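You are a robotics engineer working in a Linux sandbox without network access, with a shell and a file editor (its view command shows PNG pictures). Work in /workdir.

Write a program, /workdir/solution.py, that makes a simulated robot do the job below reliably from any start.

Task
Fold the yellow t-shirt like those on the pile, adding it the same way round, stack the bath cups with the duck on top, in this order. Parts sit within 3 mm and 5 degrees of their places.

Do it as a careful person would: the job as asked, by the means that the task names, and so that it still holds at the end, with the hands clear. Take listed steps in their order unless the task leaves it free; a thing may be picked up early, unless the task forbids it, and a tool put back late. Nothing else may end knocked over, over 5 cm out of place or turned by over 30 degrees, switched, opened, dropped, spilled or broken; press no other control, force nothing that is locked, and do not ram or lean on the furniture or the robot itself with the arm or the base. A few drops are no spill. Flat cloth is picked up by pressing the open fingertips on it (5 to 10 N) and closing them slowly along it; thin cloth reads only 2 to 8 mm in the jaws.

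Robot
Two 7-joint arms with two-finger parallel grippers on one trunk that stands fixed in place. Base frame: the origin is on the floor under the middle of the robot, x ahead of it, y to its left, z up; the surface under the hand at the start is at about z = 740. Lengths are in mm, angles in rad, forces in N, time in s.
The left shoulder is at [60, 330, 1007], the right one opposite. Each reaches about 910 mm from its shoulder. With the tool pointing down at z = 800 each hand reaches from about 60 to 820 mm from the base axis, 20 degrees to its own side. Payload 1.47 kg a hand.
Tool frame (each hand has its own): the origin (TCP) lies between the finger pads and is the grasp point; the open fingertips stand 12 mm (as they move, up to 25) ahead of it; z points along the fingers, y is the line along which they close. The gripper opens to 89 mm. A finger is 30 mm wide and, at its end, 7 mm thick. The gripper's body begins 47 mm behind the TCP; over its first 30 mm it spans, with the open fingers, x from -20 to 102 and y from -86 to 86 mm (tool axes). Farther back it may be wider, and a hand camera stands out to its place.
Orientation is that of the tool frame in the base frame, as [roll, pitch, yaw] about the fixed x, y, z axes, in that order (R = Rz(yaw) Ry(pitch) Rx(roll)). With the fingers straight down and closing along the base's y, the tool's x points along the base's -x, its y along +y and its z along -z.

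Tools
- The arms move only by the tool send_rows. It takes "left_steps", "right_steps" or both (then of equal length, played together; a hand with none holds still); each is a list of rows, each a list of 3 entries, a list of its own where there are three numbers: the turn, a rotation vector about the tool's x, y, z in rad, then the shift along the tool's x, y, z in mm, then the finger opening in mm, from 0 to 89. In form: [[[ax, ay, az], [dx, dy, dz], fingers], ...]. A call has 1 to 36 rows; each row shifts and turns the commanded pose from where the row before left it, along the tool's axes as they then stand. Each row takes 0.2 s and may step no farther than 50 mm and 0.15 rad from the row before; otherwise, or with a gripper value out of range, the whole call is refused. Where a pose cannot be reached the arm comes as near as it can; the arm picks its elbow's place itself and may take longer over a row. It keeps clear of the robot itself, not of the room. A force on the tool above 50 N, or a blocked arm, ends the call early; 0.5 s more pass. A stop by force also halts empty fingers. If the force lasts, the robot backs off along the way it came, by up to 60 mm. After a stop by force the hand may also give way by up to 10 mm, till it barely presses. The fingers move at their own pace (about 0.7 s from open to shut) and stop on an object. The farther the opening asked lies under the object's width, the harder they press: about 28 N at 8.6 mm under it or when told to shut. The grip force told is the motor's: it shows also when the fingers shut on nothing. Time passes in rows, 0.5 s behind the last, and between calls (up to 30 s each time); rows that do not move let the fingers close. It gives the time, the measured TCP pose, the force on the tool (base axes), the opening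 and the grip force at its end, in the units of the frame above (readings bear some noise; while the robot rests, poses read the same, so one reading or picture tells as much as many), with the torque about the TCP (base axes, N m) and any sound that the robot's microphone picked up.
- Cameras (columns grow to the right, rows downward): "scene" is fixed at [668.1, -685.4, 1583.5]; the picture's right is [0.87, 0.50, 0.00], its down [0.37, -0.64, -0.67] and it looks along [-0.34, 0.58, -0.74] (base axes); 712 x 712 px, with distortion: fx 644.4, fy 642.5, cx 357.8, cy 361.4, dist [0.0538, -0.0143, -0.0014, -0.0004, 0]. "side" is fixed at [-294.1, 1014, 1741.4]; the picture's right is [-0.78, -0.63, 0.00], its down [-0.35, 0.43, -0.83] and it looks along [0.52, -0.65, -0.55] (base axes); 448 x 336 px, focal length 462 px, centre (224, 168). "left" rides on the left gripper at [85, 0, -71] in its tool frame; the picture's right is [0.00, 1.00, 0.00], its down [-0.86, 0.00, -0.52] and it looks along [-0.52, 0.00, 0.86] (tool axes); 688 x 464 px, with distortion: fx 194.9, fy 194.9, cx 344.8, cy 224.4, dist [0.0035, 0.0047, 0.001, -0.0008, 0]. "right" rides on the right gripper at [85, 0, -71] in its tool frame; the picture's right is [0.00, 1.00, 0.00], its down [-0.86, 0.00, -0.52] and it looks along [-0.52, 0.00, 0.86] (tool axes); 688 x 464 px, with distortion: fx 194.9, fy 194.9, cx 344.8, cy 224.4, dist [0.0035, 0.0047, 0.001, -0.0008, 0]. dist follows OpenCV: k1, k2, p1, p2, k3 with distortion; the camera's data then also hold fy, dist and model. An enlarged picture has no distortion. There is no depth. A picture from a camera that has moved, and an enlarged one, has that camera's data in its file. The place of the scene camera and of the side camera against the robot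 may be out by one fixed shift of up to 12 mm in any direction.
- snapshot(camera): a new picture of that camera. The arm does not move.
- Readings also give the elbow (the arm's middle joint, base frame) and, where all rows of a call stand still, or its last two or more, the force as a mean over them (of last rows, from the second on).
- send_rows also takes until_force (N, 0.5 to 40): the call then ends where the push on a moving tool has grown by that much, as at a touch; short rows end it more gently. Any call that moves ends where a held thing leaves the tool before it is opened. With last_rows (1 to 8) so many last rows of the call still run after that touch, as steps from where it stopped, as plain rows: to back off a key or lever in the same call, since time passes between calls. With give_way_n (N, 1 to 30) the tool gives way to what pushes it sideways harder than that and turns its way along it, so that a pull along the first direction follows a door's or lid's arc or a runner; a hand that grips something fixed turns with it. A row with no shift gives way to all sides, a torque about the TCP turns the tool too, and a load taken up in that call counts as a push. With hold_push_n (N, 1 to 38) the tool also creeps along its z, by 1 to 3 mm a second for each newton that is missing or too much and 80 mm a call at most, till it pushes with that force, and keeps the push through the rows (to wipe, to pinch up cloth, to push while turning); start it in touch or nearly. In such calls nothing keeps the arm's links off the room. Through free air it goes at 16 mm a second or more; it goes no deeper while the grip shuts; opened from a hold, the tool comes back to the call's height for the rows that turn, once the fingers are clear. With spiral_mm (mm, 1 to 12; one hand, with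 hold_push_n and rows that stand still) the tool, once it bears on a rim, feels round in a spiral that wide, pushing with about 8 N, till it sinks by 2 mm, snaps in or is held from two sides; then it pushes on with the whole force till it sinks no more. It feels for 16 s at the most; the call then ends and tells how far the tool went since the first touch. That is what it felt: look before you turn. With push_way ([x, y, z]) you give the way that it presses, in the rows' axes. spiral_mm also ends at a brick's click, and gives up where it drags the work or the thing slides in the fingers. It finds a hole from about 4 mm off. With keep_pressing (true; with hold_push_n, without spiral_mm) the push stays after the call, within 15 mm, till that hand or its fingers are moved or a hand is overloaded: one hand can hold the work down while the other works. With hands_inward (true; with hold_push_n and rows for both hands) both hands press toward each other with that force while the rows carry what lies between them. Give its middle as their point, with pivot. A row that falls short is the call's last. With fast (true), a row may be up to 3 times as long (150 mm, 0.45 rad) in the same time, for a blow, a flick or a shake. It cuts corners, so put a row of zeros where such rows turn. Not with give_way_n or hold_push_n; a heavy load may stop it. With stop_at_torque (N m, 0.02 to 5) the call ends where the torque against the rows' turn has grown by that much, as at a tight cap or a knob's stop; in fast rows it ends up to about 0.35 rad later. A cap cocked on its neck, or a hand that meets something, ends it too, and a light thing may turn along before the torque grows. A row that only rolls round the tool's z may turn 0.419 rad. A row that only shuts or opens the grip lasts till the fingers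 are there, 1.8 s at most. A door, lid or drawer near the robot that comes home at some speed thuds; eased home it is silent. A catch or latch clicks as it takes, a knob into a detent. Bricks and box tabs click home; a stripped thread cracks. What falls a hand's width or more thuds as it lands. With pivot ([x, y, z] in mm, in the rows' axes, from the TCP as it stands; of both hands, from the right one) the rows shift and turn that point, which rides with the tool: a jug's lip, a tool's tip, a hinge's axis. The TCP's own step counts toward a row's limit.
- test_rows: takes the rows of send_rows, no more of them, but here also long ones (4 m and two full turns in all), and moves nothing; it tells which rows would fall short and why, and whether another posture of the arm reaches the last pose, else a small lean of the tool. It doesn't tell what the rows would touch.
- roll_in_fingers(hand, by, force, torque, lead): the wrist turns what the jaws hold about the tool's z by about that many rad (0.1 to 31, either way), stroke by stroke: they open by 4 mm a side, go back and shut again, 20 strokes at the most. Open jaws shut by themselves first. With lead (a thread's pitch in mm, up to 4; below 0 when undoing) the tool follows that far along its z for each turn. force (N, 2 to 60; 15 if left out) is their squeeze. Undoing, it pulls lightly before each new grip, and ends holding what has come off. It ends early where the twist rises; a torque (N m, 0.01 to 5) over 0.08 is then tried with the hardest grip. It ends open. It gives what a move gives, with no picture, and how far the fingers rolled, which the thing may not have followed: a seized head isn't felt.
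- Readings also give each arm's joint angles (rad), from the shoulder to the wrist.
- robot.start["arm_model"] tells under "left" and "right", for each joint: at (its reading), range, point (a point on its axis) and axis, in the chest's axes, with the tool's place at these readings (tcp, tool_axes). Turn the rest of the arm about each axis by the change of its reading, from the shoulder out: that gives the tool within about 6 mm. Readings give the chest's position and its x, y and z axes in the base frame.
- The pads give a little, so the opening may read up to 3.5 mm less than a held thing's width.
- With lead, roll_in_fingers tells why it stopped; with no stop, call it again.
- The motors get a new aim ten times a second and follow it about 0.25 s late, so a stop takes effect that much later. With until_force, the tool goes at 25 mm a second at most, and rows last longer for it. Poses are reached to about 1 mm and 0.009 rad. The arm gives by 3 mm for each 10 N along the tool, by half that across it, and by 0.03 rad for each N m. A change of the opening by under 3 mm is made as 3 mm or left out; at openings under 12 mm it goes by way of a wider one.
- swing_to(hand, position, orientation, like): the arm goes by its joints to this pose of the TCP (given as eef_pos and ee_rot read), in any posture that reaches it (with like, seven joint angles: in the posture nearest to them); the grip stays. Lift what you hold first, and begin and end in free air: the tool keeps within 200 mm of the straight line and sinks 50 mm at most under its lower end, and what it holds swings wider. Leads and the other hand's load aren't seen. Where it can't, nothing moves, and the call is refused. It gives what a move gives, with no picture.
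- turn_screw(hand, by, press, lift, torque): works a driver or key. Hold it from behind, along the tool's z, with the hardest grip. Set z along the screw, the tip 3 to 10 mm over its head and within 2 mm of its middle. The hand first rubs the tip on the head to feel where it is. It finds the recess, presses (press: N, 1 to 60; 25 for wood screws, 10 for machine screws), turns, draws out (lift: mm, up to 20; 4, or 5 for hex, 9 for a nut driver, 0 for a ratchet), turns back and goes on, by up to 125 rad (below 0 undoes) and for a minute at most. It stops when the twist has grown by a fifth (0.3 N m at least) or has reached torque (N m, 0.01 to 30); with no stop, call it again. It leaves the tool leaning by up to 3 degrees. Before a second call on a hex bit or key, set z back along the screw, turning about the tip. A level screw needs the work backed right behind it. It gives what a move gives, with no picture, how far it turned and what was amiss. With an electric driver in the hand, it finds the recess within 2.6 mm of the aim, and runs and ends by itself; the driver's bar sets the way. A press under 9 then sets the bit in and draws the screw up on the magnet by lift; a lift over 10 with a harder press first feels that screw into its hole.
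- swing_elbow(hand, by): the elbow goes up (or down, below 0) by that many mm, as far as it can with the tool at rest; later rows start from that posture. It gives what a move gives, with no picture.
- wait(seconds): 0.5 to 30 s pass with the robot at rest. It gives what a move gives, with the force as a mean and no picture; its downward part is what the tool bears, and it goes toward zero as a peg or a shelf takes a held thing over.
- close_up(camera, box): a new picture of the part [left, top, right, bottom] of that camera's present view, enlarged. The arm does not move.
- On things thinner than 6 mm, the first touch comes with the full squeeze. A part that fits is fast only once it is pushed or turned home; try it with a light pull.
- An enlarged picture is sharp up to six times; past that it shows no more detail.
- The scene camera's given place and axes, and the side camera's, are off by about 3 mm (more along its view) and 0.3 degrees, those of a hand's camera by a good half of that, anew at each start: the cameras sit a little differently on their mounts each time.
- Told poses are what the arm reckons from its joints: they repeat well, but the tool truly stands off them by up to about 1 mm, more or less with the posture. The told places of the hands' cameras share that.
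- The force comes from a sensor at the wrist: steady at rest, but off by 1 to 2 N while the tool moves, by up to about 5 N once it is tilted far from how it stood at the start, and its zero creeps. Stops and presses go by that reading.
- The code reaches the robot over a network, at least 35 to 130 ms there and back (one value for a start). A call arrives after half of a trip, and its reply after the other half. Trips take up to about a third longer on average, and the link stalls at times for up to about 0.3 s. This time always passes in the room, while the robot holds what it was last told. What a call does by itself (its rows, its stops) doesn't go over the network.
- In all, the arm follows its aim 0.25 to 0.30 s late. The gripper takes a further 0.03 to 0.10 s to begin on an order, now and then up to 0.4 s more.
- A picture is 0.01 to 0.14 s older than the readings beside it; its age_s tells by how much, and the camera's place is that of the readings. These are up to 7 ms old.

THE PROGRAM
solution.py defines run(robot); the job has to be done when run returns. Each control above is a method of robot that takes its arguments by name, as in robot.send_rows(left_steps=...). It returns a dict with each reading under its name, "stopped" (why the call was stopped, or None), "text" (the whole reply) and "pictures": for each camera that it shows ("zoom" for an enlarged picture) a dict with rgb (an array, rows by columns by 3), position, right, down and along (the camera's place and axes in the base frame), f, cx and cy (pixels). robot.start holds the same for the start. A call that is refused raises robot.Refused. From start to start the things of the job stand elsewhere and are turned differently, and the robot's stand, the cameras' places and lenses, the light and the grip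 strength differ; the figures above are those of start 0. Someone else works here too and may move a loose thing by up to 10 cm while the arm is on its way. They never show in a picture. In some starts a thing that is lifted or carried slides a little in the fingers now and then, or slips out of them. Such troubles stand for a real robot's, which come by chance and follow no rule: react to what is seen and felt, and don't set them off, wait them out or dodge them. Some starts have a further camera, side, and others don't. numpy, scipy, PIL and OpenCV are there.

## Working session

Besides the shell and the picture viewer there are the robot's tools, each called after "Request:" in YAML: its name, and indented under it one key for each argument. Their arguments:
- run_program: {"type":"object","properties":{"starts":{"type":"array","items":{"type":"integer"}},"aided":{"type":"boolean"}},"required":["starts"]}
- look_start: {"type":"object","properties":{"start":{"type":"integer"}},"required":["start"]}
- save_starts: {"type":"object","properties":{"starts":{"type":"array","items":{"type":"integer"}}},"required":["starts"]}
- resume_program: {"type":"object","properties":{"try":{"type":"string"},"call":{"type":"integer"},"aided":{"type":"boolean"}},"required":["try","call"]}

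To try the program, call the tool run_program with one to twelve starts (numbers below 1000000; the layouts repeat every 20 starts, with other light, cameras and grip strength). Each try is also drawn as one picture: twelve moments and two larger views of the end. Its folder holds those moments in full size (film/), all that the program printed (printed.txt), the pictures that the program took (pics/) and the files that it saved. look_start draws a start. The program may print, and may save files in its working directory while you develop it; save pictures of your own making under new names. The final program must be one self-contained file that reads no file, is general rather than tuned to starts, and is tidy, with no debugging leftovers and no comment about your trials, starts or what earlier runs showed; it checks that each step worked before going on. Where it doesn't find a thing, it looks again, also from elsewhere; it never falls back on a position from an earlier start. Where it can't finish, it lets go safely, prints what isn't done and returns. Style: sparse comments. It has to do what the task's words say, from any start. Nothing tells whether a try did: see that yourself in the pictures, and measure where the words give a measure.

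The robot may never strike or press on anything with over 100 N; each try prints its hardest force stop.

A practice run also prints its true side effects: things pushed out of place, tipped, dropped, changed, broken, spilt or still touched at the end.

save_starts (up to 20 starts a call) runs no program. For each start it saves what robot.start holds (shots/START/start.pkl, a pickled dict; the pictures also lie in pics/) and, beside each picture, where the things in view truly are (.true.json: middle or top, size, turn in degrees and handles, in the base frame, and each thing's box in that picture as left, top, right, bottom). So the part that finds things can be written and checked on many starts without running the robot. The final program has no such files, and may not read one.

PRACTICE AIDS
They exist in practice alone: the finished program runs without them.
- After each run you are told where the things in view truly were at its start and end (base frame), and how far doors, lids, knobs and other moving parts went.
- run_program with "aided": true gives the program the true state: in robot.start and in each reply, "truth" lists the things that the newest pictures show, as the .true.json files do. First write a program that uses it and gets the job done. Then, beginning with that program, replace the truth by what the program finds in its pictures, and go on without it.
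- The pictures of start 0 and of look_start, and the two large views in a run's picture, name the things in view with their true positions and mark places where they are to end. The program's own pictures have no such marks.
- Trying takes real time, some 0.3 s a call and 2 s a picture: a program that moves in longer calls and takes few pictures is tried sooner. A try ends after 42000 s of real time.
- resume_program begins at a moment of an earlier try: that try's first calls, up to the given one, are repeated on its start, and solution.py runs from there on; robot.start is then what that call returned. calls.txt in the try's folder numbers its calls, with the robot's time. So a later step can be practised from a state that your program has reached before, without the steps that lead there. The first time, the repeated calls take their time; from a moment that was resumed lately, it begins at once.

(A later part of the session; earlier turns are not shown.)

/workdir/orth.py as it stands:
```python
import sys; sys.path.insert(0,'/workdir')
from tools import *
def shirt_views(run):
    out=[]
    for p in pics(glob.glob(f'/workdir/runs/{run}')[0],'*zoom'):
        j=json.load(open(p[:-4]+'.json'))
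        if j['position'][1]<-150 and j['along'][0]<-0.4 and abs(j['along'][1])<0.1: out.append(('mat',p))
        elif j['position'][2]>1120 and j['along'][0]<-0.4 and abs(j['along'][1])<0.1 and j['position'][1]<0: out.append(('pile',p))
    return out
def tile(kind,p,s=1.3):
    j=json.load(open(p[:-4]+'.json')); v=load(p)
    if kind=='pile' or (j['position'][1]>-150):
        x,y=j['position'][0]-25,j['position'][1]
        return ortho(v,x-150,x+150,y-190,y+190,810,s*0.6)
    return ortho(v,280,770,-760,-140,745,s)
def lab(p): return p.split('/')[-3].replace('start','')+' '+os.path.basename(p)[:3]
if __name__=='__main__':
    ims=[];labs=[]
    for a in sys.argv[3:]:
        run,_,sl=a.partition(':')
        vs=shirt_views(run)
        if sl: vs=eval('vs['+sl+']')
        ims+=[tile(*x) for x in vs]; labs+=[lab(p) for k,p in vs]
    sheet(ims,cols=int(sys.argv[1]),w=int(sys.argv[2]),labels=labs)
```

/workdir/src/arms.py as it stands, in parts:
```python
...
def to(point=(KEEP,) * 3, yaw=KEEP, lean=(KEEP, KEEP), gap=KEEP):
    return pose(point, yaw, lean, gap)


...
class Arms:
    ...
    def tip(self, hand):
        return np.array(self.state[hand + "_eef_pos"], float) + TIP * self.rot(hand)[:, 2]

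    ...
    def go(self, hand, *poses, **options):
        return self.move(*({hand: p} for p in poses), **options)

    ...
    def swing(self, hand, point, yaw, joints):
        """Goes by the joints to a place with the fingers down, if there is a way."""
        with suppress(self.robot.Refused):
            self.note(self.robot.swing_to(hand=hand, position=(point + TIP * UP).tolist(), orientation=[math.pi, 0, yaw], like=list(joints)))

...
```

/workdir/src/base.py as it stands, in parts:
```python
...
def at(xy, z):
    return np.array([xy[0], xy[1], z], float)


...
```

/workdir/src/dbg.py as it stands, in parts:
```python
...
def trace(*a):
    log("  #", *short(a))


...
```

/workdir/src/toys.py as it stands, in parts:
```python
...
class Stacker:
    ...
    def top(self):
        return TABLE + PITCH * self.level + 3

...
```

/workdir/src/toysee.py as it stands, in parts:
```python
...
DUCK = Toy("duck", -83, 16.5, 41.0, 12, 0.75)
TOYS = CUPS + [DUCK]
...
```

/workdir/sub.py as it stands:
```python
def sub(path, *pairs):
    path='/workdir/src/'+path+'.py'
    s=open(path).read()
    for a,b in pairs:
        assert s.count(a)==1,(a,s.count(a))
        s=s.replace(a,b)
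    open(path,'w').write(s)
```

Request:
run_program:
  starts: [38,44,45,46,47,48]
  aided: true

```text
start 38: the program ran to its end; ended at 412 s after 242 calls; force stops 0; side effects: none; picture: runs/036_start38/film.png
truly, at the start (base frame, mm): yellow t-shirt middle [416.0, -413.0, 762.0], its own corners (two of the hem, then the upper outer ends) [[443.0, -366.0, 742.0], [473.0, -426.0, 742.0], [445.0, -461.0, 741.0], [350.0, -334.0, 741.0]], the middle of its top edge [423.0, -442.0, 770.0], 28% lying open; orange bath cup middle [365.0, 193.0, 756.0], turned 99.0 degrees; green bath cup middle [674.0, 22.0, 756.0], turned 111.0 degrees; teal bath cup middle [596.0, 115.0, 756.0], turned 59.0 degrees; blue bath cup middle [392.0, 87.0, 756.0], turned 90.0 degrees; purple bath cup middle [600.0, 204.0, 756.0], turned 93.0 degrees; toy duck middle [459.0, 224.0, 760.0], turned -82.0 degrees; red bath cup middle [500.0, 130.0, 756.0], turned 90.0 degrees; folded pink t-shirt middle [449.0, -52.0, 790.0], turned -86.0 degrees; folded cream t-shirt middle [453.0, -56.0, 770.0], turned -85.0 degrees; folded blue t-shirt middle [458.0, -51.0, 750.0], turned -88.0 degrees; hand towel middle [932.0, -105.0, 965.0], its own corners [[937.0, -246.0, 828.0], [944.0, 35.0, 835.0], [924.0, 27.0, 853.0], [924.0, -244.0, 859.0]], 8% lying open; green flannel middle [892.0, -464.0, 762.0], its own corners [[977.0, -437.0, 744.0], [895.0, -491.0, 743.0], [961.0, -499.0, 761.0], [804.0, -338.0, 745.0]], 23% lying open
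truly, at the end (base frame, mm): yellow t-shirt middle [416.0, -413.0, 762.0], its own corners (two of the hem, then the upper outer ends) [[443.0, -366.0, 742.0], [473.0, -426.0, 742.0], [445.0, -461.0, 741.0], [350.0, -334.0, 741.0]], the middle of its top edge [423.0, -442.0, 770.0], 28% lying open; orange bath cup middle [500.0, 131.0, 786.0], turned 99.0 degrees; green bath cup middle [500.0, 131.0, 816.0], turned 97.0 degrees; teal bath cup middle [501.0, 131.0, 846.0], turned 133.0 degrees; blue bath cup middle [501.0, 130.0, 876.0], turned -53.0 degrees; purple bath cup middle [501.0, 130.0, 906.0], turned -1.0 degrees; toy duck middle [501.0, 129.0, 943.0], turned 40.0 degrees; red bath cup middle [500.0, 130.0, 756.0], turned 90.0 degrees; red square bottle middle [485.0, 525.0, 792.0], turned -87.0 degrees; folded pink t-shirt middle [449.0, -52.0, 790.0], turned -86.0 degrees

start 44: the program ran to its end; ended at 523 s after 270 calls; force stops 0; side effects: none; picture: runs/036_start44/film.png
truly, at the start (base frame, mm): yellow t-shirt middle [416.0, -413.0, 762.0], its own corners (two of the hem, then the upper outer ends) [[443.0, -366.0, 742.0], [473.0, -426.0, 742.0], [445.0, -461.0, 741.0], [350.0, -334.0, 741.0]], the middle of its top edge [423.0, -442.0, 770.0], 28% lying open; orange bath cup middle [377.0, 214.0, 756.0], turned 86.0 degrees; green bath cup middle [702.0, 131.0, 756.0], turned 101.0 degrees; teal bath cup middle [588.0, 145.0, 756.0], turned 63.0 degrees; blue bath cup middle [388.0, 123.0, 756.0], turned 73.0 degrees; purple bath cup middle [635.0, 222.0, 756.0], turned 109.0 degrees; toy duck middle [561.0, 224.0, 760.0], turned -44.0 degrees; red bath cup middle [500.0, 130.0, 756.0], turned 90.0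 degrees; folded pink t-shirt middle [507.0, -43.0, 790.0], turned -103.0 degrees; folded cream t-shirt middle [506.0, -59.0, 770.0], turned -102.0 degrees; folded blue t-shirt middle [513.0, -55.0, 750.0], turned -104.0 degrees; red square bottle middle [485.0, 525.0, 792.0], turned -87.0 degrees
truly, at the end (base frame, mm): yellow t-shirt middle [416.0, -413.0, 762.0], its own corners (two of the hem, then the upper outer ends) [[443.0, -366.0, 742.0], [473.0, -426.0, 742.0], [445.0, -461.0, 741.0], [350.0, -334.0, 741.0]], the middle of its top edge [423.0, -442.0, 770.0], 28% lying open; orange bath cup middle [497.0, 130.0, 786.0], turned 89.0 degrees; green bath cup middle [498.0, 129.0, 816.0], turned 48.0 degrees; teal bath cup middle [499.0, 130.0, 846.0], turned 126.0 degrees; blue bath cup middle [500.0, 130.0, 876.0], turned -33.0 degrees; purple bath cup middle [499.0, 130.0, 906.0], turned 38.0 degrees; toy duck middle [501.0, 129.0, 943.0], turned -142.0 degrees; red bath cup middle [498.0, 130.0, 756.0], turned 92.0 degrees; red square bottle middle [485.0, 525.0, 792.0], turned -87.0 degrees; folded pink t-shirt middle [507.0, -43.0, 790.0], turned -103.0 degrees

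start 45: the program ran to its end; ended at 282 s after 166 calls; force stops 0; side effects: none; picture: runs/036_start45/film.png
truly, at the start (base frame, mm): yellow t-shirt middle [424.0, -397.0, 762.0], its own corners (two of the hem, then the upper outer ends) [[397.0, -444.0, 742.0], [367.0, -384.0, 742.0], [395.0, -349.0, 741.0], [491.0, -475.0, 741.0]], the middle of its top edge [417.0, -368.0, 770.0], 28% lying open; orange bath cup middle [377.0, 227.0, 756.0], turned 95.0 degrees; green bath cup middle [631.0, 156.0, 756.0], turned 115.0 degrees; teal bath cup middle [535.0, 222.0, 756.0], turned 95.0 degrees; blue bath cup middle [409.0, 121.0, 756.0], turned 70.0 degrees; purple bath cup middle [738.0, 130.0, 756.0], turned 113.0 degrees; toy duck middle [464.0, 231.0, 760.0], turned -61.0 degrees; red bath cup middle [500.0, 130.0, 756.0], turned 90.0 degrees; folded pink t-shirt middle [608.0, -113.0, 790.0], turned -109.0 degrees; folded cream t-shirt middle [607.0, -129.0, 770.0], turned -108.0 degrees; folded blue t-shirt middle [614.0, -125.0, 750.0], turned -110.0 degrees
truly, at the end (base frame, mm): yellow t-shirt middle [424.0, -397.0, 762.0], its own corners (two of the hem, then the upper outer ends) [[397.0, -444.0, 742.0], [367.0, -384.0, 742.0], [395.0, -349.0, 741.0], [491.0, -475.0, 741.0]], the middle of its top edge [417.0, -368.0, 770.0], 28% lying open; orange bath cup middle [500.0, 130.0, 786.0], turned 14.0 degrees; green bath cup middle [500.0, 130.0, 816.0], turned 96.0 degrees; teal bath cup middle [500.0, 130.0, 846.0], turned -43.0 degrees; blue bath cup middle [499.0, 131.0, 876.0], turned 20.0 degrees; purple bath cup middle [738.0, 130.0, 756.0], turned 113.0 degrees; toy duck middle [476.0, 292.0, 760.0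], turned -105.0 degrees; red bath cup middle [500.0, 129.0, 756.0], turned 90.0 degrees; red square bottle middle [485.0, 525.0, 792.0], turned -87.0 degrees; blue square bottle middle [575.0, 525.0, 792.0], turned -84.0 degrees; folded pink t-shirt middle [608.0, -113.0, 790.0], turned -109.0 degrees; folded cream t-shirt middle [607.0, -129.0, 770.0], turned -108.0 degrees
the purple cup is not on the tower (the left hand did not get there: out of reach)

start 46: the program ran to its end; ended at 543 s after 288 calls; force stops 0; side effects: none; picture: runs/036_start46/film.png
truly, at the start (base frame, mm): yellow t-shirt middle [424.0, -397.0, 762.0], its own corners (two of the hem, then the upper outer ends) [[397.0, -444.0, 742.0], [367.0, -384.0, 742.0], [395.0, -349.0, 741.0], [491.0, -475.0, 741.0]], the middle of its top edge [417.0, -368.0, 770.0], 28% lying open; orange bath cup middle [362.0, 220.0, 756.0], turned 88.0 degrees; green bath cup middle [649.0, 159.0, 756.0], turned 100.0 degrees; teal bath cup middle [578.0, 204.0, 756.0], turned 92.0 degrees; blue bath cup middle [401.0, 141.0, 756.0], turned 75.0 degrees; purple bath cup middle [756.0, 105.0, 756.0], turned 80.0 degrees; toy duck middle [441.0, 224.0, 760.0], turned -63.0 degrees; folded pink t-shirt middle [468.0, -34.0, 790.0], turned -72.0 degrees; folded cream t-shirt middle [472.0, -36.0, 770.0], turned -71.0 degrees; red bath cup middle [500.0, 130.0, 756.0], turned 90.0 degrees; folded blue t-shirt middle [476.0, -28.0, 750.0], turned -74.0 degrees
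truly, at the end (base frame, mm): yellow t-shirt middle [424.0, -397.0, 762.0], its own corners (two of the hem, then the upper outer ends) [[397.0, -444.0, 742.0], [367.0, -384.0, 742.0], [395.0, -349.0, 741.0], [491.0, -475.0, 741.0]], the middle of its top edge [417.0, -368.0, 770.0], 28% lying open; orange bath cup middle [529.0, 107.0, 786.0], turned 145.0 degrees; green bath cup middle [529.0, 108.0, 816.0], turned 130.0 degrees; teal bath cup middle [529.0, 109.0, 846.0], turned 4.0 degrees; blue bath cup middle [529.0, 110.0, 876.0], turned 74.0 degrees; purple bath cup middle [529.0, 111.0, 906.0], turned 74.0 degrees; toy duck middle [529.0, 111.0, 943.0], turned -143.0 degrees; red bath cup middle [529.0, 107.0, 756.0], turned 85.0 degrees; red square bottle middle [485.0, 525.0, 792.0], turned -87.0 degrees; folded pink t-shirt middle [468.0, -34.0, 790.0], turned -72.0 degrees

start 47: the program ran to its end; ended at 427 s after 233 calls; force stops 0; side effects: none; picture: runs/036_start47/film.png
truly, at the start (base frame, mm): yellow t-shirt middle [416.0, -413.0, 762.0], its own corners (two of the hem, then the upper outer ends) [[443.0, -366.0, 742.0], [473.0, -426.0, 742.0], [445.0, -461.0, 741.0], [350.0, -334.0, 741.0]], the middle of its top edge [423.0, -442.0, 770.0], 28% lying open; orange bath cup middle [362.0, 230.0, 756.0], turned 77.0 degrees; green bath cup middle [700.0, 58.0, 756.0], turned 116.0 degrees; teal bath cup middle [660.0, 145.0, 756.0], turned 56.0 degrees; blue bath cup middle [400.0, 130.0, 756.0], turned 122.0 degrees; purple bath cup middle [762.0, 142.0, 756.0], turned 81.0 degrees; toy duck middle [507.0, 231.0, 760.0], turned -73.0 degrees; red bath cup middle [500.0, 130.0, 756.0], turned 90.0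 degrees; folded pink t-shirt middle [507.0, -108.0, 790.0], turned -98.0 degrees; folded cream t-shirt middle [508.0, -121.0, 770.0], turned -97.0 degrees; folded blue t-shirt middle [514.0, -117.0, 750.0], turned -100.0 degrees; red square bottle middle [485.0, 525.0, 792.0], turned -87.0 degrees; blue square bottle middle [575.0, 525.0, 792.0], turned -84.0 degrees
truly, at the end (base frame, mm): yellow t-shirt middle [416.0, -413.0, 762.0], its own corners (two of the hem, then the upper outer ends) [[443.0, -366.0, 742.0], [473.0, -426.0, 742.0], [445.0, -461.0, 741.0], [350.0, -334.0, 741.0]], the middle of its top edge [423.0, -442.0, 770.0], 28% lying open; orange bath cup middle [501.0, 129.0, 786.0], turned -177.0 degrees; green bath cup middle [501.0, 129.0, 816.0], turned 121.0 degrees; teal bath cup middle [501.0, 130.0, 846.0], turned 55.0 degrees; blue bath cup middle [501.0, 130.0, 876.0], turned 137.0 degrees; purple bath cup middle [500.0, 129.0, 906.0], turned 30.0 degrees; toy duck middle [501.0, 128.0, 943.0], turned -144.0 degrees; red bath cup middle [502.0, 128.0, 756.0], turned 90.0 degrees; red square bottle middle [485.0, 525.0, 792.0], turned -87.0 degrees

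start 48: the program ran to its end; ended at 667 s after 356 calls; force stops 0; side effects: none; picture: runs/036_start48/film.png
truly, at the start (base frame, mm): yellow t-shirt middle [428.0, -417.0, 773.0], its own corners (two of the hem, then the upper outer ends) [[373.0, -448.0, 742.0], [420.0, -435.0, 742.0], [505.0, -468.0, 744.0], [396.0, -316.0, 741.0]], the middle of its top edge [506.0, -375.0, 750.0], 24% lying open; orange bath cup middle [371.0, 202.0, 756.0], turned 109.0 degrees; green bath cup middle [692.0, 129.0, 756.0], turned 59.0 degrees; teal bath cup middle [538.0, 202.0, 756.0], turned 91.0 degrees; blue bath cup middle [355.0, 70.0, 756.0], turned 123.0 degrees; purple bath cup middle [603.0, 135.0, 756.0], turned 67.0 degrees; toy duck middle [457.0, 217.0, 760.0], turned -61.0 degrees; red bath cup middle [500.0, 130.0, 756.0], turned 90.0 degrees; folded pink t-shirt middle [562.0, -34.0, 790.0], turned -74.0 degrees; folded cream t-shirt middle [567.0, -36.0, 770.0], turned -73.0 degrees; folded blue t-shirt middle [571.0, -28.0, 750.0], turned -75.0 degrees
truly, at the end (base frame, mm): yellow t-shirt middle [428.0, -417.0, 773.0], its own corners (two of the hem, then the upper outer ends) [[373.0, -448.0, 742.0], [420.0, -435.0, 742.0], [505.0, -468.0, 744.0], [396.0, -316.0, 741.0]], the middle of its top edge [506.0, -375.0, 750.0], 24% lying open; orange bath cup middle [500.0, 128.0, 786.0], turned -55.0 degrees; green bath cup middle [500.0, 129.0, 816.0], turned 19.0 degrees; teal bath cup middle [499.0, 130.0, 846.0], turned -175.0 degrees; blue bath cup middle [500.0, 129.0, 876.0], turned -117.0 degrees; purple bath cup middle [499.0, 129.0, 906.0], turned -137.0 degrees; toy duck middle [316.0, 603.0, 752.0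], turned 134.0 degrees; red bath cup middle [500.0, 128.0, 756.0], turned 90.0 degrees; red square bottle middle [485.0, 525.0, 792.0], turned -87.0 degrees
the duck is not on the tower (the duck is not in view)
```

```bash
cd /workdir && for s in 45 46; do echo == $s; grep -v "^   q\|^      \[\|# survey\|# grasp\|heard" runs/036_start$s/log.txt | cut -c1-170 | sed 's/ R\[.*STOP/ STOP/'; done | head -230
```

```text
== 45
  # measure orange cup False ['375.8', '228.0', '739.3'] 0.0 2.23
SLIP row 7 of 9 [460. 179. 801.]
  # trouble the orange cup is not in the fingers
  # upright? [445, 164, 739] 1.92
  # lie orange cup [446, 164, 756] 0.07 -0.02 1.93
   TRUE {'centre': [447.0, 164.0, 756.0], 'tilt': 0, 'yaw': 66.0}
  # measure orange cup False ['445.4', '164.2', '739.1'] 0.0 2.21
  # measure red cup False ['499.0', '130.7', '739.4'] 0.0 2.62
  # measure orange cup True ['460.6', '178.4', '792.4'] -0.0 2.32
  # seat [0.68, 0.66, -0.3] True
  # measure orange cup False ['499.9', '131.5', '769.5'] 0.0 2.35
  # off [0.94, 0.81, 0.05]
  # measure green cup False ['629.1', '156.6', '739.2'] 0.0 2.3
SLIP row 4 of 9 [570. 165. 831.]
[80|79.2] NOT ARRIVED L[497 176 831] y2.35 l0.01 o61.5 f[-0.1 -0.2  0. ] R[ 569 -437 1080] y3.14 l0.01 o88.8 f[ 0.  -0.3  0.7] e-491
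  # trouble the left hand did not get there: out of reach
  # upright? [497, 65, 742] 1.22
  # lie green cup [493, 60, 766] 1.91 1.57 2.21
   TRUE {'centre': [493.0, 60.0, 767.0], 'tilt': 91, 'yaw': 148.0}
  # turns 0 0.0 [404, 40] 1.94
  # measure green cup False ['402.0', '40.3', '737.5'] 0.0 1.19
  # measure green cup False ['401.6', '40.9', '736.7'] 0.0 1.2
  # trouble the green cup is not as expected
  # upright? [406, 47, 729] 1.21
  # lie green cup [400, 53, 766] 1.94 1.58 2.1
   TRUE {'centre': [400.0, 51.0, 767.0], 'tilt': 91, 'yaw': -70.0}
  # turns -1 -0.01 [404, 40] 1.94
  # measure green cup False ['398.5', '40.5', '739.2'] 0.0 2.55
  # measure orange cup False ['498.4', '131.0', '769.6'] 0.0 2.45
  # measure green cup True ['460.6', '181.7', '822.6'] 0.0 2.49
  # seat [-0.04, -0.18, -0.52] True
  # measure green cup False ['499.6', '130.1', '799.8'] 0.0 2.51
  # off [1.17, -0.88, 0.15]
  # measure teal cup False ['534.1', '222.2', '739.3'] 0.0 2.61
SLIP row 2 of 8 [501. 204. 802.]
[187|177.5] NOT ARRIVED L[501 204 861] y2.12 l0.00 o56.1 f[ 0.  -0.2  0.1] R[ 569 -437 1080] y3.14 l0.01 o88.8 f[ 0.1 -0.3  0. ] e-491
  # trouble the left hand did not get there: out of reach
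  # upright? [532, 221, 739] 2.17
  # lie teal cup [532, 221, 756] 0 0 2.17
   TRUE {'centre': [533.0, 222.0, 756.0], 'tilt': 0, 'yaw': 90.0}
  # measure teal cup False ['531.6', '221.2', '738.9'] 0.0 2.54
  # measure green cup False ['498.9', '130.2', '799.4'] 0.0 2.77
  # measure teal cup True ['459.6', '182.8', '852.0'] 0.0 2.51
  # seat [-0.11, 0.18, -0.44] True
  # measure teal cup False ['499.0', '130.6', '829.5'] 0.0 2.59
  # off [0.13, 0.35, 0.13]
  # measure blue cup False ['408.2', '121.4', '739.8'] 0.0 2.53
SLIP row 3 of 7 [431. 149. 846.]
  # trouble the blue cup is not in the fingers
  # upright? [439, 138, 740] 2.78
  # lie blue cup [439, 138, 757] 0 0 2.78
   TRUE {'centre': [440.0, 138.0, 756.0], 'tilt': 0, 'yaw': 67.0}
  # measure blue cup False ['439.4', '137.9', '739.6'] 0.0 3.23
  # measure teal cup False ['499.0', '130.4', '829.0'] 0.0 2.52
  # measure blue cup True ['461.1', '181.2', '876.6'] 0.01 3.18
  # seat [-0.25, 0.06, -0.4] True
  # measure blue cup False ['498.9', '131.0', '859.6'] 0.0 3.32
  # off [-0.09, 0.54, 0.69]
[275|251.5] NOT ARRIVED L[535 172 979] y3.72 l0.47 o77.9 f[ 0.1 -0.6  0. ] R[ 569 -437 1080] y3.14 l0.01 o88.8 f[0.2 0.  0.1] e-490
  # trouble the left hand did not get there: out of reach
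[277|253.7] NOT ARRIVED L[535 173 978] y3.73 l0.48 o88.8 f[ 0.  -0.6  0.1] R[ 569 -437 1080] y3.14 l0.01 o88.8 f[ 0.2 -0.1  0.1] e-490
  # trouble the left hand did not get there: out of reach
[278|255.7] NOT ARRIVED L[538 172 980] y3.71 l0.46 o88.8 f[ 0.1 -0.4  0.1] R[ 569 -437 1080] y3.14 l0.01 o88.8 f[ 0.2 -0.1  0. ] e-490
  # trouble the left hand did not get there: out of reach
[280|257.7] NOT ARRIVED L[541 172 981] y3.69 l0.45 o88.8 f[ 0.  -0.5  0. ] R[ 569 -437 1080] y3.14 l0.01 o88.8 f[ 0.2 -0.1  0. ] e-490
  # trouble the left hand did not get there: out of reach
[284|262.9] NOT ARRIVED L[ 478   74 1007] y1.82 l0.13 o88.8 f[-0.2 -0.1  0.1] R[ 569 -437 1080] y3.14 l0.01 o88.8 f[ 0.  -0.7  0.1] e-490
  # trouble the left hand did not get there: out of reach
[286|264.9] NOT ARRIVED L[ 478   74 1007] y1.82 l0.13 o88.8 f[-0.2 -0.2  0. ] R[ 569 -437 1080] y3.14 l0.01 o88.8 f[ 0.1 -0.8  0.1] e-490
  # trouble the left hand did not get there: out of reach
[292|271.8] NOT ARRIVED L[453 190 991] y3.87 l0.37 o79.2 f[-0.1 -0.5  0.1] R[ 569 -437 1080] y3.14 l0.01 o88.8 f[ 0.1 -0.7  0.3] e-490
   TRUE {'centre': [738.0, 130.0, 756.0], 'tilt': 0, 'yaw': 113.0}
  # trouble the left hand did not get there: out of reach
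[296|276.0] NOT ARRIVED L[454 189 990] y3.87 l0.38 o79.2 f[-0.2 -0.3  0.3] R[ 569 -437 1080] y3.14 l0.01 o88.8 f[ 0.  -0.3  0. ] e-490
   TRUE {'centre': [738.0, 130.0, 756.0], 'tilt': 0, 'yaw': 113.0}
  # trouble the left hand did not get there: out of reach
[298|278.2] NOT ARRIVED L[454 190 991] y3.87 l0.38 o88.8 f[-0.2 -0.4  0.4] R[ 569 -437 1080] y3.14 l0.01 o88.8 f[-0.1 -0.2 -0.1] e-490
  # trouble the left hand did not get there: out of reach
[300|280.9] NOT ARRIVED L[453 191 994] y3.87 l0.38 o88.8 f[-0.2 -0.5  0.2] R[ 569 -437 1080] y3.14 l0.01 o88.8 f[ 0.  -0.3 -0.1] e-490
[301|281.8] NOT ARRIVED L[445 198 999] y3.87 l0.35 o88.8 f[-0.1 -0.5  0.2] R[ 569 -437 1080] y3.14 l0.01 o88.8 f[ 0.1 -0.8  0.1] e-490
== 46
  # measure orange cup False ['354.9', '237.9', '748.2'] 0.0 1.23
  # measure orange cup False ['342.8', '230.7', '752.0'] 0.0 1.22
  # trouble the orange cup is not as expected
  # upright? [337, 234, 740] 1.85
  # lie orange cup [337, 234, 756] 0.15 0.0 1.88
   TRUE {'centre': [335.0, 234.0, 756.0], 'tilt': 0, 'yaw': 88.0}
  # measure orange cup False ['336.9', '233.9', '739.8'] 0.0 2.02
SLIP row 7 of 10 [443. 189. 801.]
  # trouble the orange cup is not in the fingers
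  # upright? [461, 147, 740] 1.31
  # lie orange cup [462, 146, 758] -0.06 3.16 1.83
   TRUE {'centre': [460.0, 147.0, 756.0], 'tilt': 180, 'yaw': -5.0}
  # turns -2 -0.13 [553, 281] 3.04
  # measure orange cup False ['556.5', '279.5', '739.5'] 0.0 2.22
  # measure red cup False ['529.0', '110.8', '739.8'] 0.0 2.58
  # measure orange cup True ['489.4', '164.7', '792.4'] 0.0 2.09
  # seat [0.32, -0.48, -0.18] True
  # measure orange cup False ['529.6', '110.1', '769.5'] 0.0 2.14
  # off [0.61, -0.72, -0.3]
  # measure green cup False ['651.6', '159.5', '739.9'] 0.0 2.11
SLIP row 9 of 10 [491. 162. 831.]
  # trouble the green cup is not in the fingers
  # upright? [550, 163, 736] 1.27
  # lie green cup [545, 165, 770] 5.88 2.2 1.94
   TRUE {'centre': [545.0, 161.0, 769.0], 'tilt': 125, 'yaw': 70.0}
  # turns -2 0.94 [553, 281] 2.54
  # measure green cup False ['555.7', '279.7', '740.0'] 0.0 2.32
  # measure orange cup False ['530.6', '106.2', '769.9'] 0.0 2.56
  # measure green cup True ['491.2', '162.7', '822.1'] 0.0 2.17
  # seat [0.25, 0.11, -0.35] True
  # measure green cup False ['530.8', '106.8', '799.9'] 0.0 2.34
  # off [0.24, 0.61, 0.02]
  # measure teal cup False ['583.5', '206.0', '739.8'] 0.0 2.13
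SLIP row 7 of 13 [539. 182. 861.]
[247|226.7] NOT ARRIVED L[515 170 861] y2.47 l0.01 o56.4 f[-0.4 -0.3  0.1] R[ 570 -435 1080] y3.15 l0.00 o88.8 f[ 0.   0.1 -0.4] e-489
  # trouble the left hand did not get there: out of reach
  # upright? [597, 176, 740] 1.43
  # lie teal cup [597, 176, 756] 0.14 3.22 1.63
   TRUE {'centre': [597.0, 174.0, 756.0], 'tilt': 180, 'yaw': 91.0}
  # turns -2 0.08 [597, 276] 2.54
  # measure teal cup False ['601.1', '276.5', '739.8'] 0.0 2.12
  # measure green cup False ['530.6', '107.0', '799.6'] 0.0 2.59
  # measure teal cup True ['493.6', '157.9', '853.0'] -0.0 2.32
  # seat [-0.01, 0.1, -0.29] True
  # measure teal cup False ['530.8', '107.7', '829.8'] 0.0 2.43
  # off [0.13, 0.69, 0.1]
  # measure blue cup False ['399.3', '138.8', '740.0'] 0.0 2.32
SLIP row 2 of 15 [406. 140. 802.]
[349|318.5] NOT ARRIVED L[405 140 890] y3.40 l0.00 o49.6 f[-0.4 -0.2 -0.1] R[ 570 -435 1080] y3.14 l0.00 o88.8 f[-0.1  0.3 -0.6] e-488
  # trouble the left hand did not get there: out of reach
  # upright? [474, 181, 739] 1.41
  # lie blue cup [471, 184, 759] 0.12 3.14 1.97
   TRUE {'centre': [474.0, 181.0, 756.0], 'tilt': 180, 'yaw': 172.0}
  # turns 2 -0.0 [597, 276] 2.54
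  # measure blue cup False ['597.1', '283.8', '740.0'] 0.0 2.47
  # measure teal cup False ['530.6', '108.2', '830.0'] 0.0 2.54
  # measure blue cup True ['493.7', '158.9', '882.1'] 0.0 2.31
  # seat [-0.21, 0.32, -0.16] True
  # measure blue cup False ['530.5', '108.7', '860.1'] 0.0 2.47
  # off [-0.04, 0.46, 0.15]
  # measure purple cup False ['758.2', '105.0', '741.1'] 0.0 1.97
SLIP row 3 of 13 [672. 123. 802.]
[463|415.9] NOT ARRIVED L[630 131 842] y2.53 l0.15 o44.4 f[-0.2 -0.2  0. ] R[ 570 -435 1080] y3.14 l0.00 o88.8 f[ 0.1  0.1 -0.4] e-488
  # trouble the left hand did not get there: out of reach
  # upright? [684, 108, 740] 2.13
  # lie purple cup [684, 108, 757] 0 0 2.13
   TRUE {'centre': [682.0, 108.0, 756.0], 'tilt': 0, 'yaw': 120.0}
  # measure purple cup False ['684.4', '108.1', '740.4'] 0.0 2.31
  # measure blue cup False ['530.5', '109.1', '860.5'] 0.0 2.69
  # measure purple cup True ['493.1', '160.2', '913.5'] -0.0 2.28
  # seat [0.46, 0.07, -0.92] True
  # measure purple cup False ['530.8', '109.1', '890.5'] 0.0 2.44
  # off [0.25, 0.01, 0.01]
  # measure duck False ['440.6', '224.6', '740.0'] 3.59 0.97
  # measure duck False ['440.6', '226.2', '740.0'] 3.62 0.98
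SLIP row 3 of 18 [451. 214. 802.]
[527|471.9] NOT ARRIVED L[461 200 802] y3.07 l0.01 o42.8 f[-0.2  0.1  0. ] R[ 570 -435 1080] y3.14 l0.00 o88.8 f[-0.4  0.2 -0.5] e-488
  # trouble the left hand did not get there: out of reach
  # lie duck [559, 231, 756] 5.16 -1.9 1.96
   TRUE {'centre': [564.0, 234.0, 752.0], 'tilt': 115, 'yaw': -114.0}
  # turns 1 0.33 [553, 281] 3.04
  # measure duck False ['550.3', '278.2', '740.0'] 4.04 0.97
  # measure duck False ['549.1', '278.8', '740.0'] 4.05 0.98
  # measure purple cup False ['530.4', '109.8', '890.8'] 0.0 2.68
  # measure duck True ['491.9', '161.1', '941.6'] 2.22 0.92
  # seat [-0.3, 0.45, -2.4] True
  # measure duck False ['530.0', '110.0', '923.8'] 2.24 0.98
  # off [-0.4, 0.2, 0.0]
```

```bash
cd /workdir && grep -A3 "NOT ARRIVED L\[535 172\|NOT ARRIVED L\[ 478   74\|NOT ARRIVED L\[453 190" runs/036_start45/log.txt | cut -c1-420 | head -24; grep "^   q" runs/036_start45/log.txt | head -3; grep "^   q" runs/036_start4[4678]/log.txt | cut -c1-90; echo; grep -h "trouble\|# lie\|TRUE\|turns" runs/036_start48/log.txt | grep -v "did not get there\|not in the fingers" | cut -c1-120
```

```text
[275|251.5] NOT ARRIVED L[535 172 979] y3.72 l0.47 o77.9 f[ 0.1 -0.6  0. ] R[ 569 -437 1080] y3.14 l0.01 o88.8 f[0.2 0.  0.1] e-490
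   q [0.96, 0.94, -1.57, 1.64, -1.74, -1.65, 3.06] [-1.26, 0.7, 1.64, 1.4, -0.7, 1.74, 0.25]
      ['left hand out of reach, approached as far as the arm can: row 14 (row 14: joint 6, 7 at its end (1 is at the shoulder); short by 6.0 mm and 0.122 rad)', "left joints allow a turn about the tool's z of: [6.283, 0.0]"]
  # trouble the left hand did not get there: out of reach
--
[284|262.9] NOT ARRIVED L[ 478   74 1007] y1.82 l0.13 o88.8 f[-0.2 -0.1  0.1] R[ 569 -437 1080] y3.14 l0.01 o88.8 f[ 0.  -0.7  0.1] e-490
   q [0.72, 0.77, -0.31, 0.78, -3.05, -1.66, 2.32] [-1.26, 0.7, 1.64, 1.4, -0.7, 1.74, 0.25]
      ['left hand out of reach, approached as far as the arm can: row 18 (row 18: joint 5, 6 at its end (1 is at the shoulder); short by 7.0 mm and 0.105 rad)', "left joints allow a turn about the tool's z of: [5.236, -0.873]"]
  # trouble the left hand did not get there: out of reach
[286|264.9] NOT ARRIVED L[ 478   74 1007] y1.82 l0.13 o88.8 f[-0.2 -0.2  0. ] R[ 569 -437 1080] y3.14 l0.01 o88.8 f[ 0.1 -0.8  0.1] e-490
   q [0.72, 0.77, -0.31, 0.78, -3.05, -1.66, 2.32] [-1.26, 0.7, 1.64, 1.4, -0.7, 1.74, 0.25]
      ['left hand out of reach, approached as far as the arm can: row 2 (row 2: joint 5, 6 at its end (1 is at the shoulder); short by 5.0 mm and 0.087 rad)', "left joints allow a turn about the tool's z of: [5.236, -0.873]"]
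  # trouble the left hand did not get there: out of reach
--
[292|271.8] NOT ARRIVED L[453 190 991] y3.87 l0.37 o79.2 f[-0.1 -0.5  0.1] R[ 569 -437 1080] y3.14 l0.01 o88.8 f[ 0.1 -0.7  0.3] e-490
   q [1.34, 1.04, -1.97, 2.04, -1.85, -1.66, 3.06] [-1.26, 0.7, 1.64, 1.4, -0.7, 1.74, 0.25]
      ['left hand out of reach, approached as far as the arm can: row 3 (row 3: joint 6, 7 at its end (1 is at the shoulder); short by 34.0 mm and 0.052 rad)', "left joints allow a turn about the tool's z of: [6.283, 0.0]"]
   TRUE {'centre': [738.0, 130.0, 756.0], 'tilt': 0, 'yaw': 113.0}
   q [0.43, 0.13, -0.09, 2.22, 0.01, 0.79, -0.46] [-1.26, 0.7, 1.65, 1.4, -0.71, 1.74, 0.26]
   q [0.3, 0.07, -0.03, 2.21, 0.0, 0.87, -0.75] [-1.26, 0.7, 1.64, 1.4, -0.7, 1.74, 0.26]
   q [0.96, 0.94, -1.57, 1.64, -1.74, -1.65, 3.06] [-1.26, 0.7, 1.64, 1.4, -0.7, 1.74, 0.25]
runs/036_start44/log.txt:   q [0.51, -0.03, -0.15, 2.53, -0.01, 0.64, -0.35] [-1.26, 0.7, 
runs/036_start44/log.txt:   q [0.5, 0.14, -0.16, 2.22, 0.04, 0.78, -0.51] [-1.26, 0.7, 1.6
runs/036_start44/log.txt:   q [0.18, -0.18, 0.33, 2.39, -0.03, 0.91, -1.6] [-1.26, 0.69, 1
runs/036_start44/log.txt:   q [-0.17, 0.26, 0.44, 1.92, -0.13, 0.99, -0.21] [-1.26, 0.69, 
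runs/036_start44/log.txt:   q [-0.4, 0.56, 0.6, 1.78, -0.28, 1.35, 0.21] [-1.26, 0.68, 1.6
runs/036_start44/log.txt:   q [-0.61, 0.29, 0.77, 2.23, -0.33, 0.68, 2.27] [-1.26, 0.68, 1
runs/036_start46/log.txt:   q [0.6, 0.14, -0.27, 2.13, 0.05, 0.87, -0.37] [-1.25, 0.7, 1.6
runs/036_start46/log.txt:   q [0.37, -0.19, 0.13, 2.4, 0.03, 0.93, 0.74] [-1.26, 0.69, 1.6
runs/036_start46/log.txt:   q [-1.99, -0.72, 2.11, 1.74, 0.81, 0.98, -0.78] [-1.26, 0.69, 
runs/036_start46/log.txt:   q [-1.42, -0.49, 1.71, 2.37, 0.7, 0.82, -0.27] [-1.26, 0.68, 1
runs/036_start47/log.txt:   q [-0.49, -0.2, 0.89, 2.51, 0.37, 0.66, -0.8] [-1.25, 0.69, 1.
runs/036_start47/log.txt:   q [-0.74, 0.57, 1.24, 1.8, -0.6, 1.05, 0.08] [-1.25, 0.68, 1.6
runs/036_start47/log.txt:   q [-1.74, 0.73, 1.99, 2.54, -0.91, 0.68, 0.32] [-1.25, 0.68, 1
runs/036_start48/log.txt:   q [-0.38, -0.01, 0.72, 2.3, 0.0, 0.84, -0.45] [-1.26, 0.69, 1.
runs/036_start48/log.txt:   q [-0.25, -0.14, 0.66, 2.32, 0.1, 0.94, -0.6] [-1.26, 0.69, 1.
runs/036_start48/log.txt:   q [-0.14, 0.36, 0.52, 1.8, -0.1, 1.07, 1.04] [-1.26, 0.68, 1.6
runs/036_start48/log.txt:   q [-0.7, -0.47, 0.95, 2.39, 0.43, 1.08, -0.17] [-1.26, 0.68, 1

  # trouble the orange cup is not as expected
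  # lie orange cup [406, 131, 754] 0 0 1.97
   TRUE {'centre': [406.0, 131.0, 756.0], 'tilt': 0, 'yaw': 113.0}
  # lie orange cup [395, 114, 756] -0.08 3.13 1.86
   TRUE {'centre': [394.0, 113.0, 756.0], 'tilt': 180, 'yaw': -147.0}
  # turns -2 0.01 [597, 276] 2.54
  # lie green cup [458, 254, 757] 0.23 3.16 1.94
   TRUE None
  # turns -2 0.02 [597, 276] 2.54
  # lie teal cup [464, 183, 755] 0 0 2.23
   TRUE {'centre': [465.0, 182.0, 756.0], 'tilt': 0, 'yaw': 6.0}
  # lie blue cup [429, 148, 754] 0 0 2.17
   TRUE {'centre': [430.0, 148.0, 756.0], 'tilt': 0, 'yaw': 127.0}
  # lie purple cup [682, 173, 760] 4.73 1.58 1.88
   TRUE {'centre': [680.0, 175.0, 758.0], 'tilt': 91, 'yaw': -89.0}
  # turns -1 -0.01 [594, 249] 2.49
  # lie duck [513, 170, 756] 0.61 1.76 1.87
   TRUE {'centre': [521.0, 169.0, 760.0], 'tilt': 83, 'yaw': 44.0}
  # turns 0 0.8 [508, 285] 3.04
  # lie duck [531, 271, 756] 2.33 2.05 1.99
   TRUE {'centre': [533.0, 275.0, 752.0], 'tilt': 116, 'yaw': 5.0}
  # turns -1 -0.48 [508, 285] 3.04
  # lie duck [499, 277, 756] 4.94 0.7 2.03
   TRUE {'centre': [494.0, 276.0, 762.0], 'tilt': 43, 'yaw': 6.0}
  # turns -1 0.87 [508, 285] 3.04
  # trouble the duck is not as expected
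  # trouble the duck is not in view
  # trouble the duck is not in view
  # trouble the duck is not in view
  # trouble the duck is not in view
  # trouble the duck is not in view
```

```bash
cd /workdir && python3 - <<'E'
from sub import sub
sub('toys',
('HOLD = 8.0\n', 'LEFT_POSTURE = [0, 0.2, 0, 1.8, 0, 1.2, 0]\nHOLD = 8.0\n'),
('''        self.cast, self.places, self.tower, self.axis = 0, {}, None, None
        self.level = 1
''','''        self.cast, self.places, self.level = 0, {}, 1
        self.tower = self.crown = self.axis = None
'''),
('''    def carry(self, toy, goal):''','''    def straighten(self):
        """Swings the arm back to its usual posture if its elbow or wrist has wandered."""
        A = self.arms
        joints = A.state["left_joint angles"]
        if abs(joints[2]) > 1.2 or abs(joints[4]) > 0.6 or joints[5] < 0.2:
            trace("straighten", joints)
            A.go("left", to(at(A.tip("left"), 1050)))
            A.swing("left", np.array([520, 280, 1050]), 0, LEFT_POSTURE)

    def carry(self, toy, goal):'''),
('''        under, wanted = TOYS[self.level - 1:self.level + 1]
''','''        under, wanted = TOYS[self.level - 1:self.level + 1]
        self.straighten()
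'''),
('k < self.level > 1 and','k < self.level and self.level > 1 and'),
('''            if self.axis is None or np.linalg.norm(self.axis - self.tower) > 5:
                self.axis = self.tower
''','''            if self.level == 1:
                self.axis = self.tower
            elif np.linalg.norm(self.tower - self.crown) > 2.2:
                self.axis = self.axis + self.tower - self.crown
            self.crown = self.tower
'''),
('''            return at(foot, self.top() - (0 if toy is DUCK else 3))
        return None''','''            return at(foot, self.top() - (0 if toy is DUCK else 3))
        self.crown = foot[:2]
        return None'''),
('''        self.places[toy] = xy

''','''        self.places[toy] = xy
        self.straighten()

'''),
)
E
grep -h "on pile" runs/03[34]*/log.txt | cut -c1-140 | tail -42
```

```text
  # on pile [0.58, 6.63] [-7.95, 25] out 11 motif [-9.02, -1.89] fill 0.98 852 2.29
  # on pile [-2.69, 4.46] [-10, 33] out 17 motif [-8.64, -0.76] fill 0.97 992 0.0
  # on pile [-11, 0.2] [-5.65, 13] out 9.72 motif [-11, -3.13] fill 0.98 852 -5.16
  # on pile [-11, -3.6] [-1.29, 19] out 12 motif [-12, 0.32] fill 0.95 992 -5.16
  # on pile [-17, 4.52] [-6.99, 13] out 8.27 motif [-16, 1.02] fill 0.97 140 0.0
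  # on pile [-14, 1.7] [-5.43, 12] out 7.74 motif [-17, 3.76] fill 0.97 0.0 1.72
  # on pile [-18, 6.84] [3.15, 11] out 11 motif [-7.99, 4.08] fill 0.96 196 0.0
  # on pile [-18, 6.84] [2.67, 12] out 9.94 motif [-6.51, 5.44] fill 0.96 0.0 -0.57
  # on pile [0.86, 2.21] [-5.97, 19] out 16 motif [-6.99, 0.58] fill 0.96 364 -5.16
  # on pile [2.01, -0.57] [-7.31, 17] out 7.49 motif [-8.13, 3.75] fill 0.98 336 -4.01
  # on pile [3.09, 9.11] [-0.51, 8.45] out 10 motif [-11, 8.48] fill 0.99 292 1.15
  # on pile [0.65, 9.11] [-0.34, 7.63] out 9.86 motif [-10, 8.95] fill 0.99 148 2.29
  # on pile [-16, 8.99] [-5.22, 8.62] out 16 motif [-6.43, -8.28] fill 0.93 248 -4.01
  # on pile [-13, 6.85] [-2.95, 16] out 20 motif [-8.08, -1.54] fill 0.92 0.0 0.0
  # on pile [-0.99, 7.89] [8.86, 2.99] out 9.93 motif [-15, 2.73] fill 0.98 0.0 3.44
  # on pile [-2.94, 7.89] [6.65, 7.13] out 11 motif [-13, 5.76] fill 0.98 0.0 4.01
  # on pile [4.26, 7.91] [2.84, 6.64] out 8.99 motif [-14, 6.84] fill 0.98 420 4.01
  # on pile [2.36, 7.31] [3.55, 11] out 9.89 motif [-15, 11] fill 0.99 424 4.58
  # on pile [-0.28, 12] [0.12, 7.88] out 6.8 motif [-15, 3.27] fill 0.97 624 3.44
  # on pile [0.35, 13] [2.65, 11] out 6.38 motif [-18, 6.54] fill 0.99 388 3.44
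  # on pile [-0.57, 6.86] [-3.09, 7.19] out 8.8 motif [-17, 3.68] fill 0.97 344 2.86
  # on pile [-1.19, 6.86] [-2.45, 7.83] out 6.96 motif [-16, 5.95] fill 0.97 312 4.58
  # on pile [3.61, 6.6] [1.98, 4.12] out 9.3 motif [-11, 5.0] fill 0.99 1212 3.44
  # on pile [1.56, 6.9] [3.8, 7.46] out 8.85 motif [-11, 8.72] fill 0.98 1212 2.86
  # on pile [0.25, 9.79] [1.76, 6.65] out 6.54 motif [-8.18, 5.45] fill 0.98 2076 2.29
  # on pile [0.25, 11] [2.81, 8.64] out 5.76 motif [-7.56, 5.52] fill 0.98 2064 2.86
  # on pile [2.78, 13] [3.18, 8.4] out 8.45 motif [-6.87, -3.51] fill 0.98 1240 -1.15
  # on pile [2.56, 13] [1.67, 15] out 5.98 motif [-7.07, 1.87] fill 0.97 1248 1.15
  # on pile [4.07, 0.73] [7.3, 2.05] out 14 motif [-10, 9.05] fill 0.99 0.0 -1.72
  # on pile [2.07, 2.3] [7.09, 3.3] out 6.27 motif [-9.34, 9.04] fill 0.98 0.0 6.3
  # on pile [4.41, 8.11] [3.46, 12] out 12 motif [-7.46, 5.66] fill 0.99 1584 3.44
  # on pile [6.27, 10] [5.32, 14] out 10 motif [-7.62, 8.15] fill 0.99 1408 4.58
  # on pile [4.79, 5.79] [-8.37, 2.25] out 9.95 motif [-6.26, 7.48] fill 0.99 904 0.0
  # on pile [4.79, 6.99] [-9.74, 4.81] out 8.5 motif [-6.19, 11] fill 0.98 876 2.29
  # on pile [1.72, 6.55] [2.5, 4.13] out 6.69 motif [-7.2, -4.02] fill 0.98 1260 2.86
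  # on pile [-0.13, 4.55] [2.95, 6.35] out 6.28 motif [-8.94, 2.0] fill 0.99 1248 2.29
  # on pile [5.56, -2.24] [12, -1.45] out 12 motif [-7.53, 7.2] fill 0.98 0.0 1.15
  # on pile [7.27, -1.97] [12, 2.07] out 13 motif [-6.05, 11] fill 0.98 0.0 1.15
  # on pile [1.77, -2.67] [1.17, -1.79] out 11 motif [-7.31, 3.89] fill 0.98 188 3.44
  # on pile [2.68, -3.2] [0.19, 0.08] out 7.91 motif [-6.02, 5.68] fill 0.98 0.0 2.29
  # on pile [-5.71, 2.51] [-0.97, 1.89] out 9.62 motif [-5.87, 1.3] fill 0.97 0.0 -1.72
  # on pile [-7.68, 0.55] [-1.74, 4.43] out 6.54 motif [-4.97, 7.11] fill 0.97 0.0 -4.01
```

```bash
cd /workdir && cat piles.py && python3 piles.py 034; for d in runs/034*; do grep "truth pile" $d/log.txt | tail -1 | sed 's/.*neck/neck/'; done
```

```text
import sys; sys.path.insert(0,'/workdir')
from orth import *
exec(open('/workdir/src/see.py').read())
ims=[];labs=[]
S=1.4
for d in sorted(glob.glob('/workdir/runs/%s_*'%sys.argv[1])):
    d=os.path.basename(d)
    vs=[p for k,p in shirt_views(d)]
    pile=None
    for p in vs[::-1]:
        j=json.load(open(p[:-4]+'.json'))
        try: pile=Pile(load(p))
        except Trouble: continue
        if abs(j['position'][1]-pile.middle[1])<15: break
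    m=pile.middle; v=load(vs[-1])
    c=Cloth(v,PILE_TOP+10,(m-200,m+200))
    box=Box(c.edge,pile.angle,8); e=pile.frame.local(c.edge)
    print(d,'edges',(e.min(0)+FOLDED/2).round(),(e.max(0)-FOLDED/2).round(),'size',np.ptp(box.frame.local(c.edge),axis=0).round(),'bulge',round(box.bulge(c.edge)))
    P=pile.frame; n=int(115*S); a=np.arange(-n,n)/S; g=np.stack(np.broadcast_arrays(-a[None],a[:,None]),-1)
    ims.append(v.sample(np.concatenate([P(g[...,0],g[...,1]),np.full((2*n,2*n,1),810.0)],-1)).copy()); labs.append(d[1:].replace('start',''))
    cv2.rectangle(ims[-1],(n-int(81*S),n-int(89*S)),(n+int(81*S),n+int(89*S)),(255,0,0),1)
sheet(ims,cols=4,w=2*n,labels=labs)
034_start32 edges [1. 9.] [-0.  8.] size [159. 179.] bulge 2
034_start33 edges [-3.  8.] [7. 7.] size [179. 180.] bulge 5
034_start34 edges [-1.  7.] [-2.  8.] size [156. 178.] bulge 3
034_start35 edges [2. 7.] [4. 7.] size [167. 174.] bulge 2
034_start36 edges [ 0. 11.] [3. 9.] size [162. 175.] bulge 2
034_start37 edges [ 3. 13.] [ 2. 15.] size [163. 178.] bulge 5
034_start38 edges [2. 2.] [7. 3.] size [161. 177.] bulge 3
034_start39 edges [ 6. 10.] [ 5. 14.] size [156. 177.] bulge 4
034_start40 edges [5. 7.] [-10.   5.] size [148. 175.] bulge 3
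034_start41 edges [-0.  5.] [3. 6.] size [162. 179.] bulge 2
034_start42 edges [ 3. -3.] [0. 0.] size [159. 183.] bulge 3
034_start43 edges [-8.  1.] [-2.  4.] size [166. 180.] bulge 6
neck [-2.12, -65] 816 top 832
neck [3.79, -66] 807 top 833
neck [7.78, -68] 820 top 832
neck [15, -65] 815 top 832
neck [12, -65] 819 top 829
neck [2.08, -63] 808 top 836
neck [13, -68] 809 top 830
neck [22, -63] 808 top 829
neck [2.04, -63] 820 top 832
neck [-1.15, -73] 802 top 834
neck [3.14, -78] 805 top 831
neck [-14, -70] 805 top 828
```

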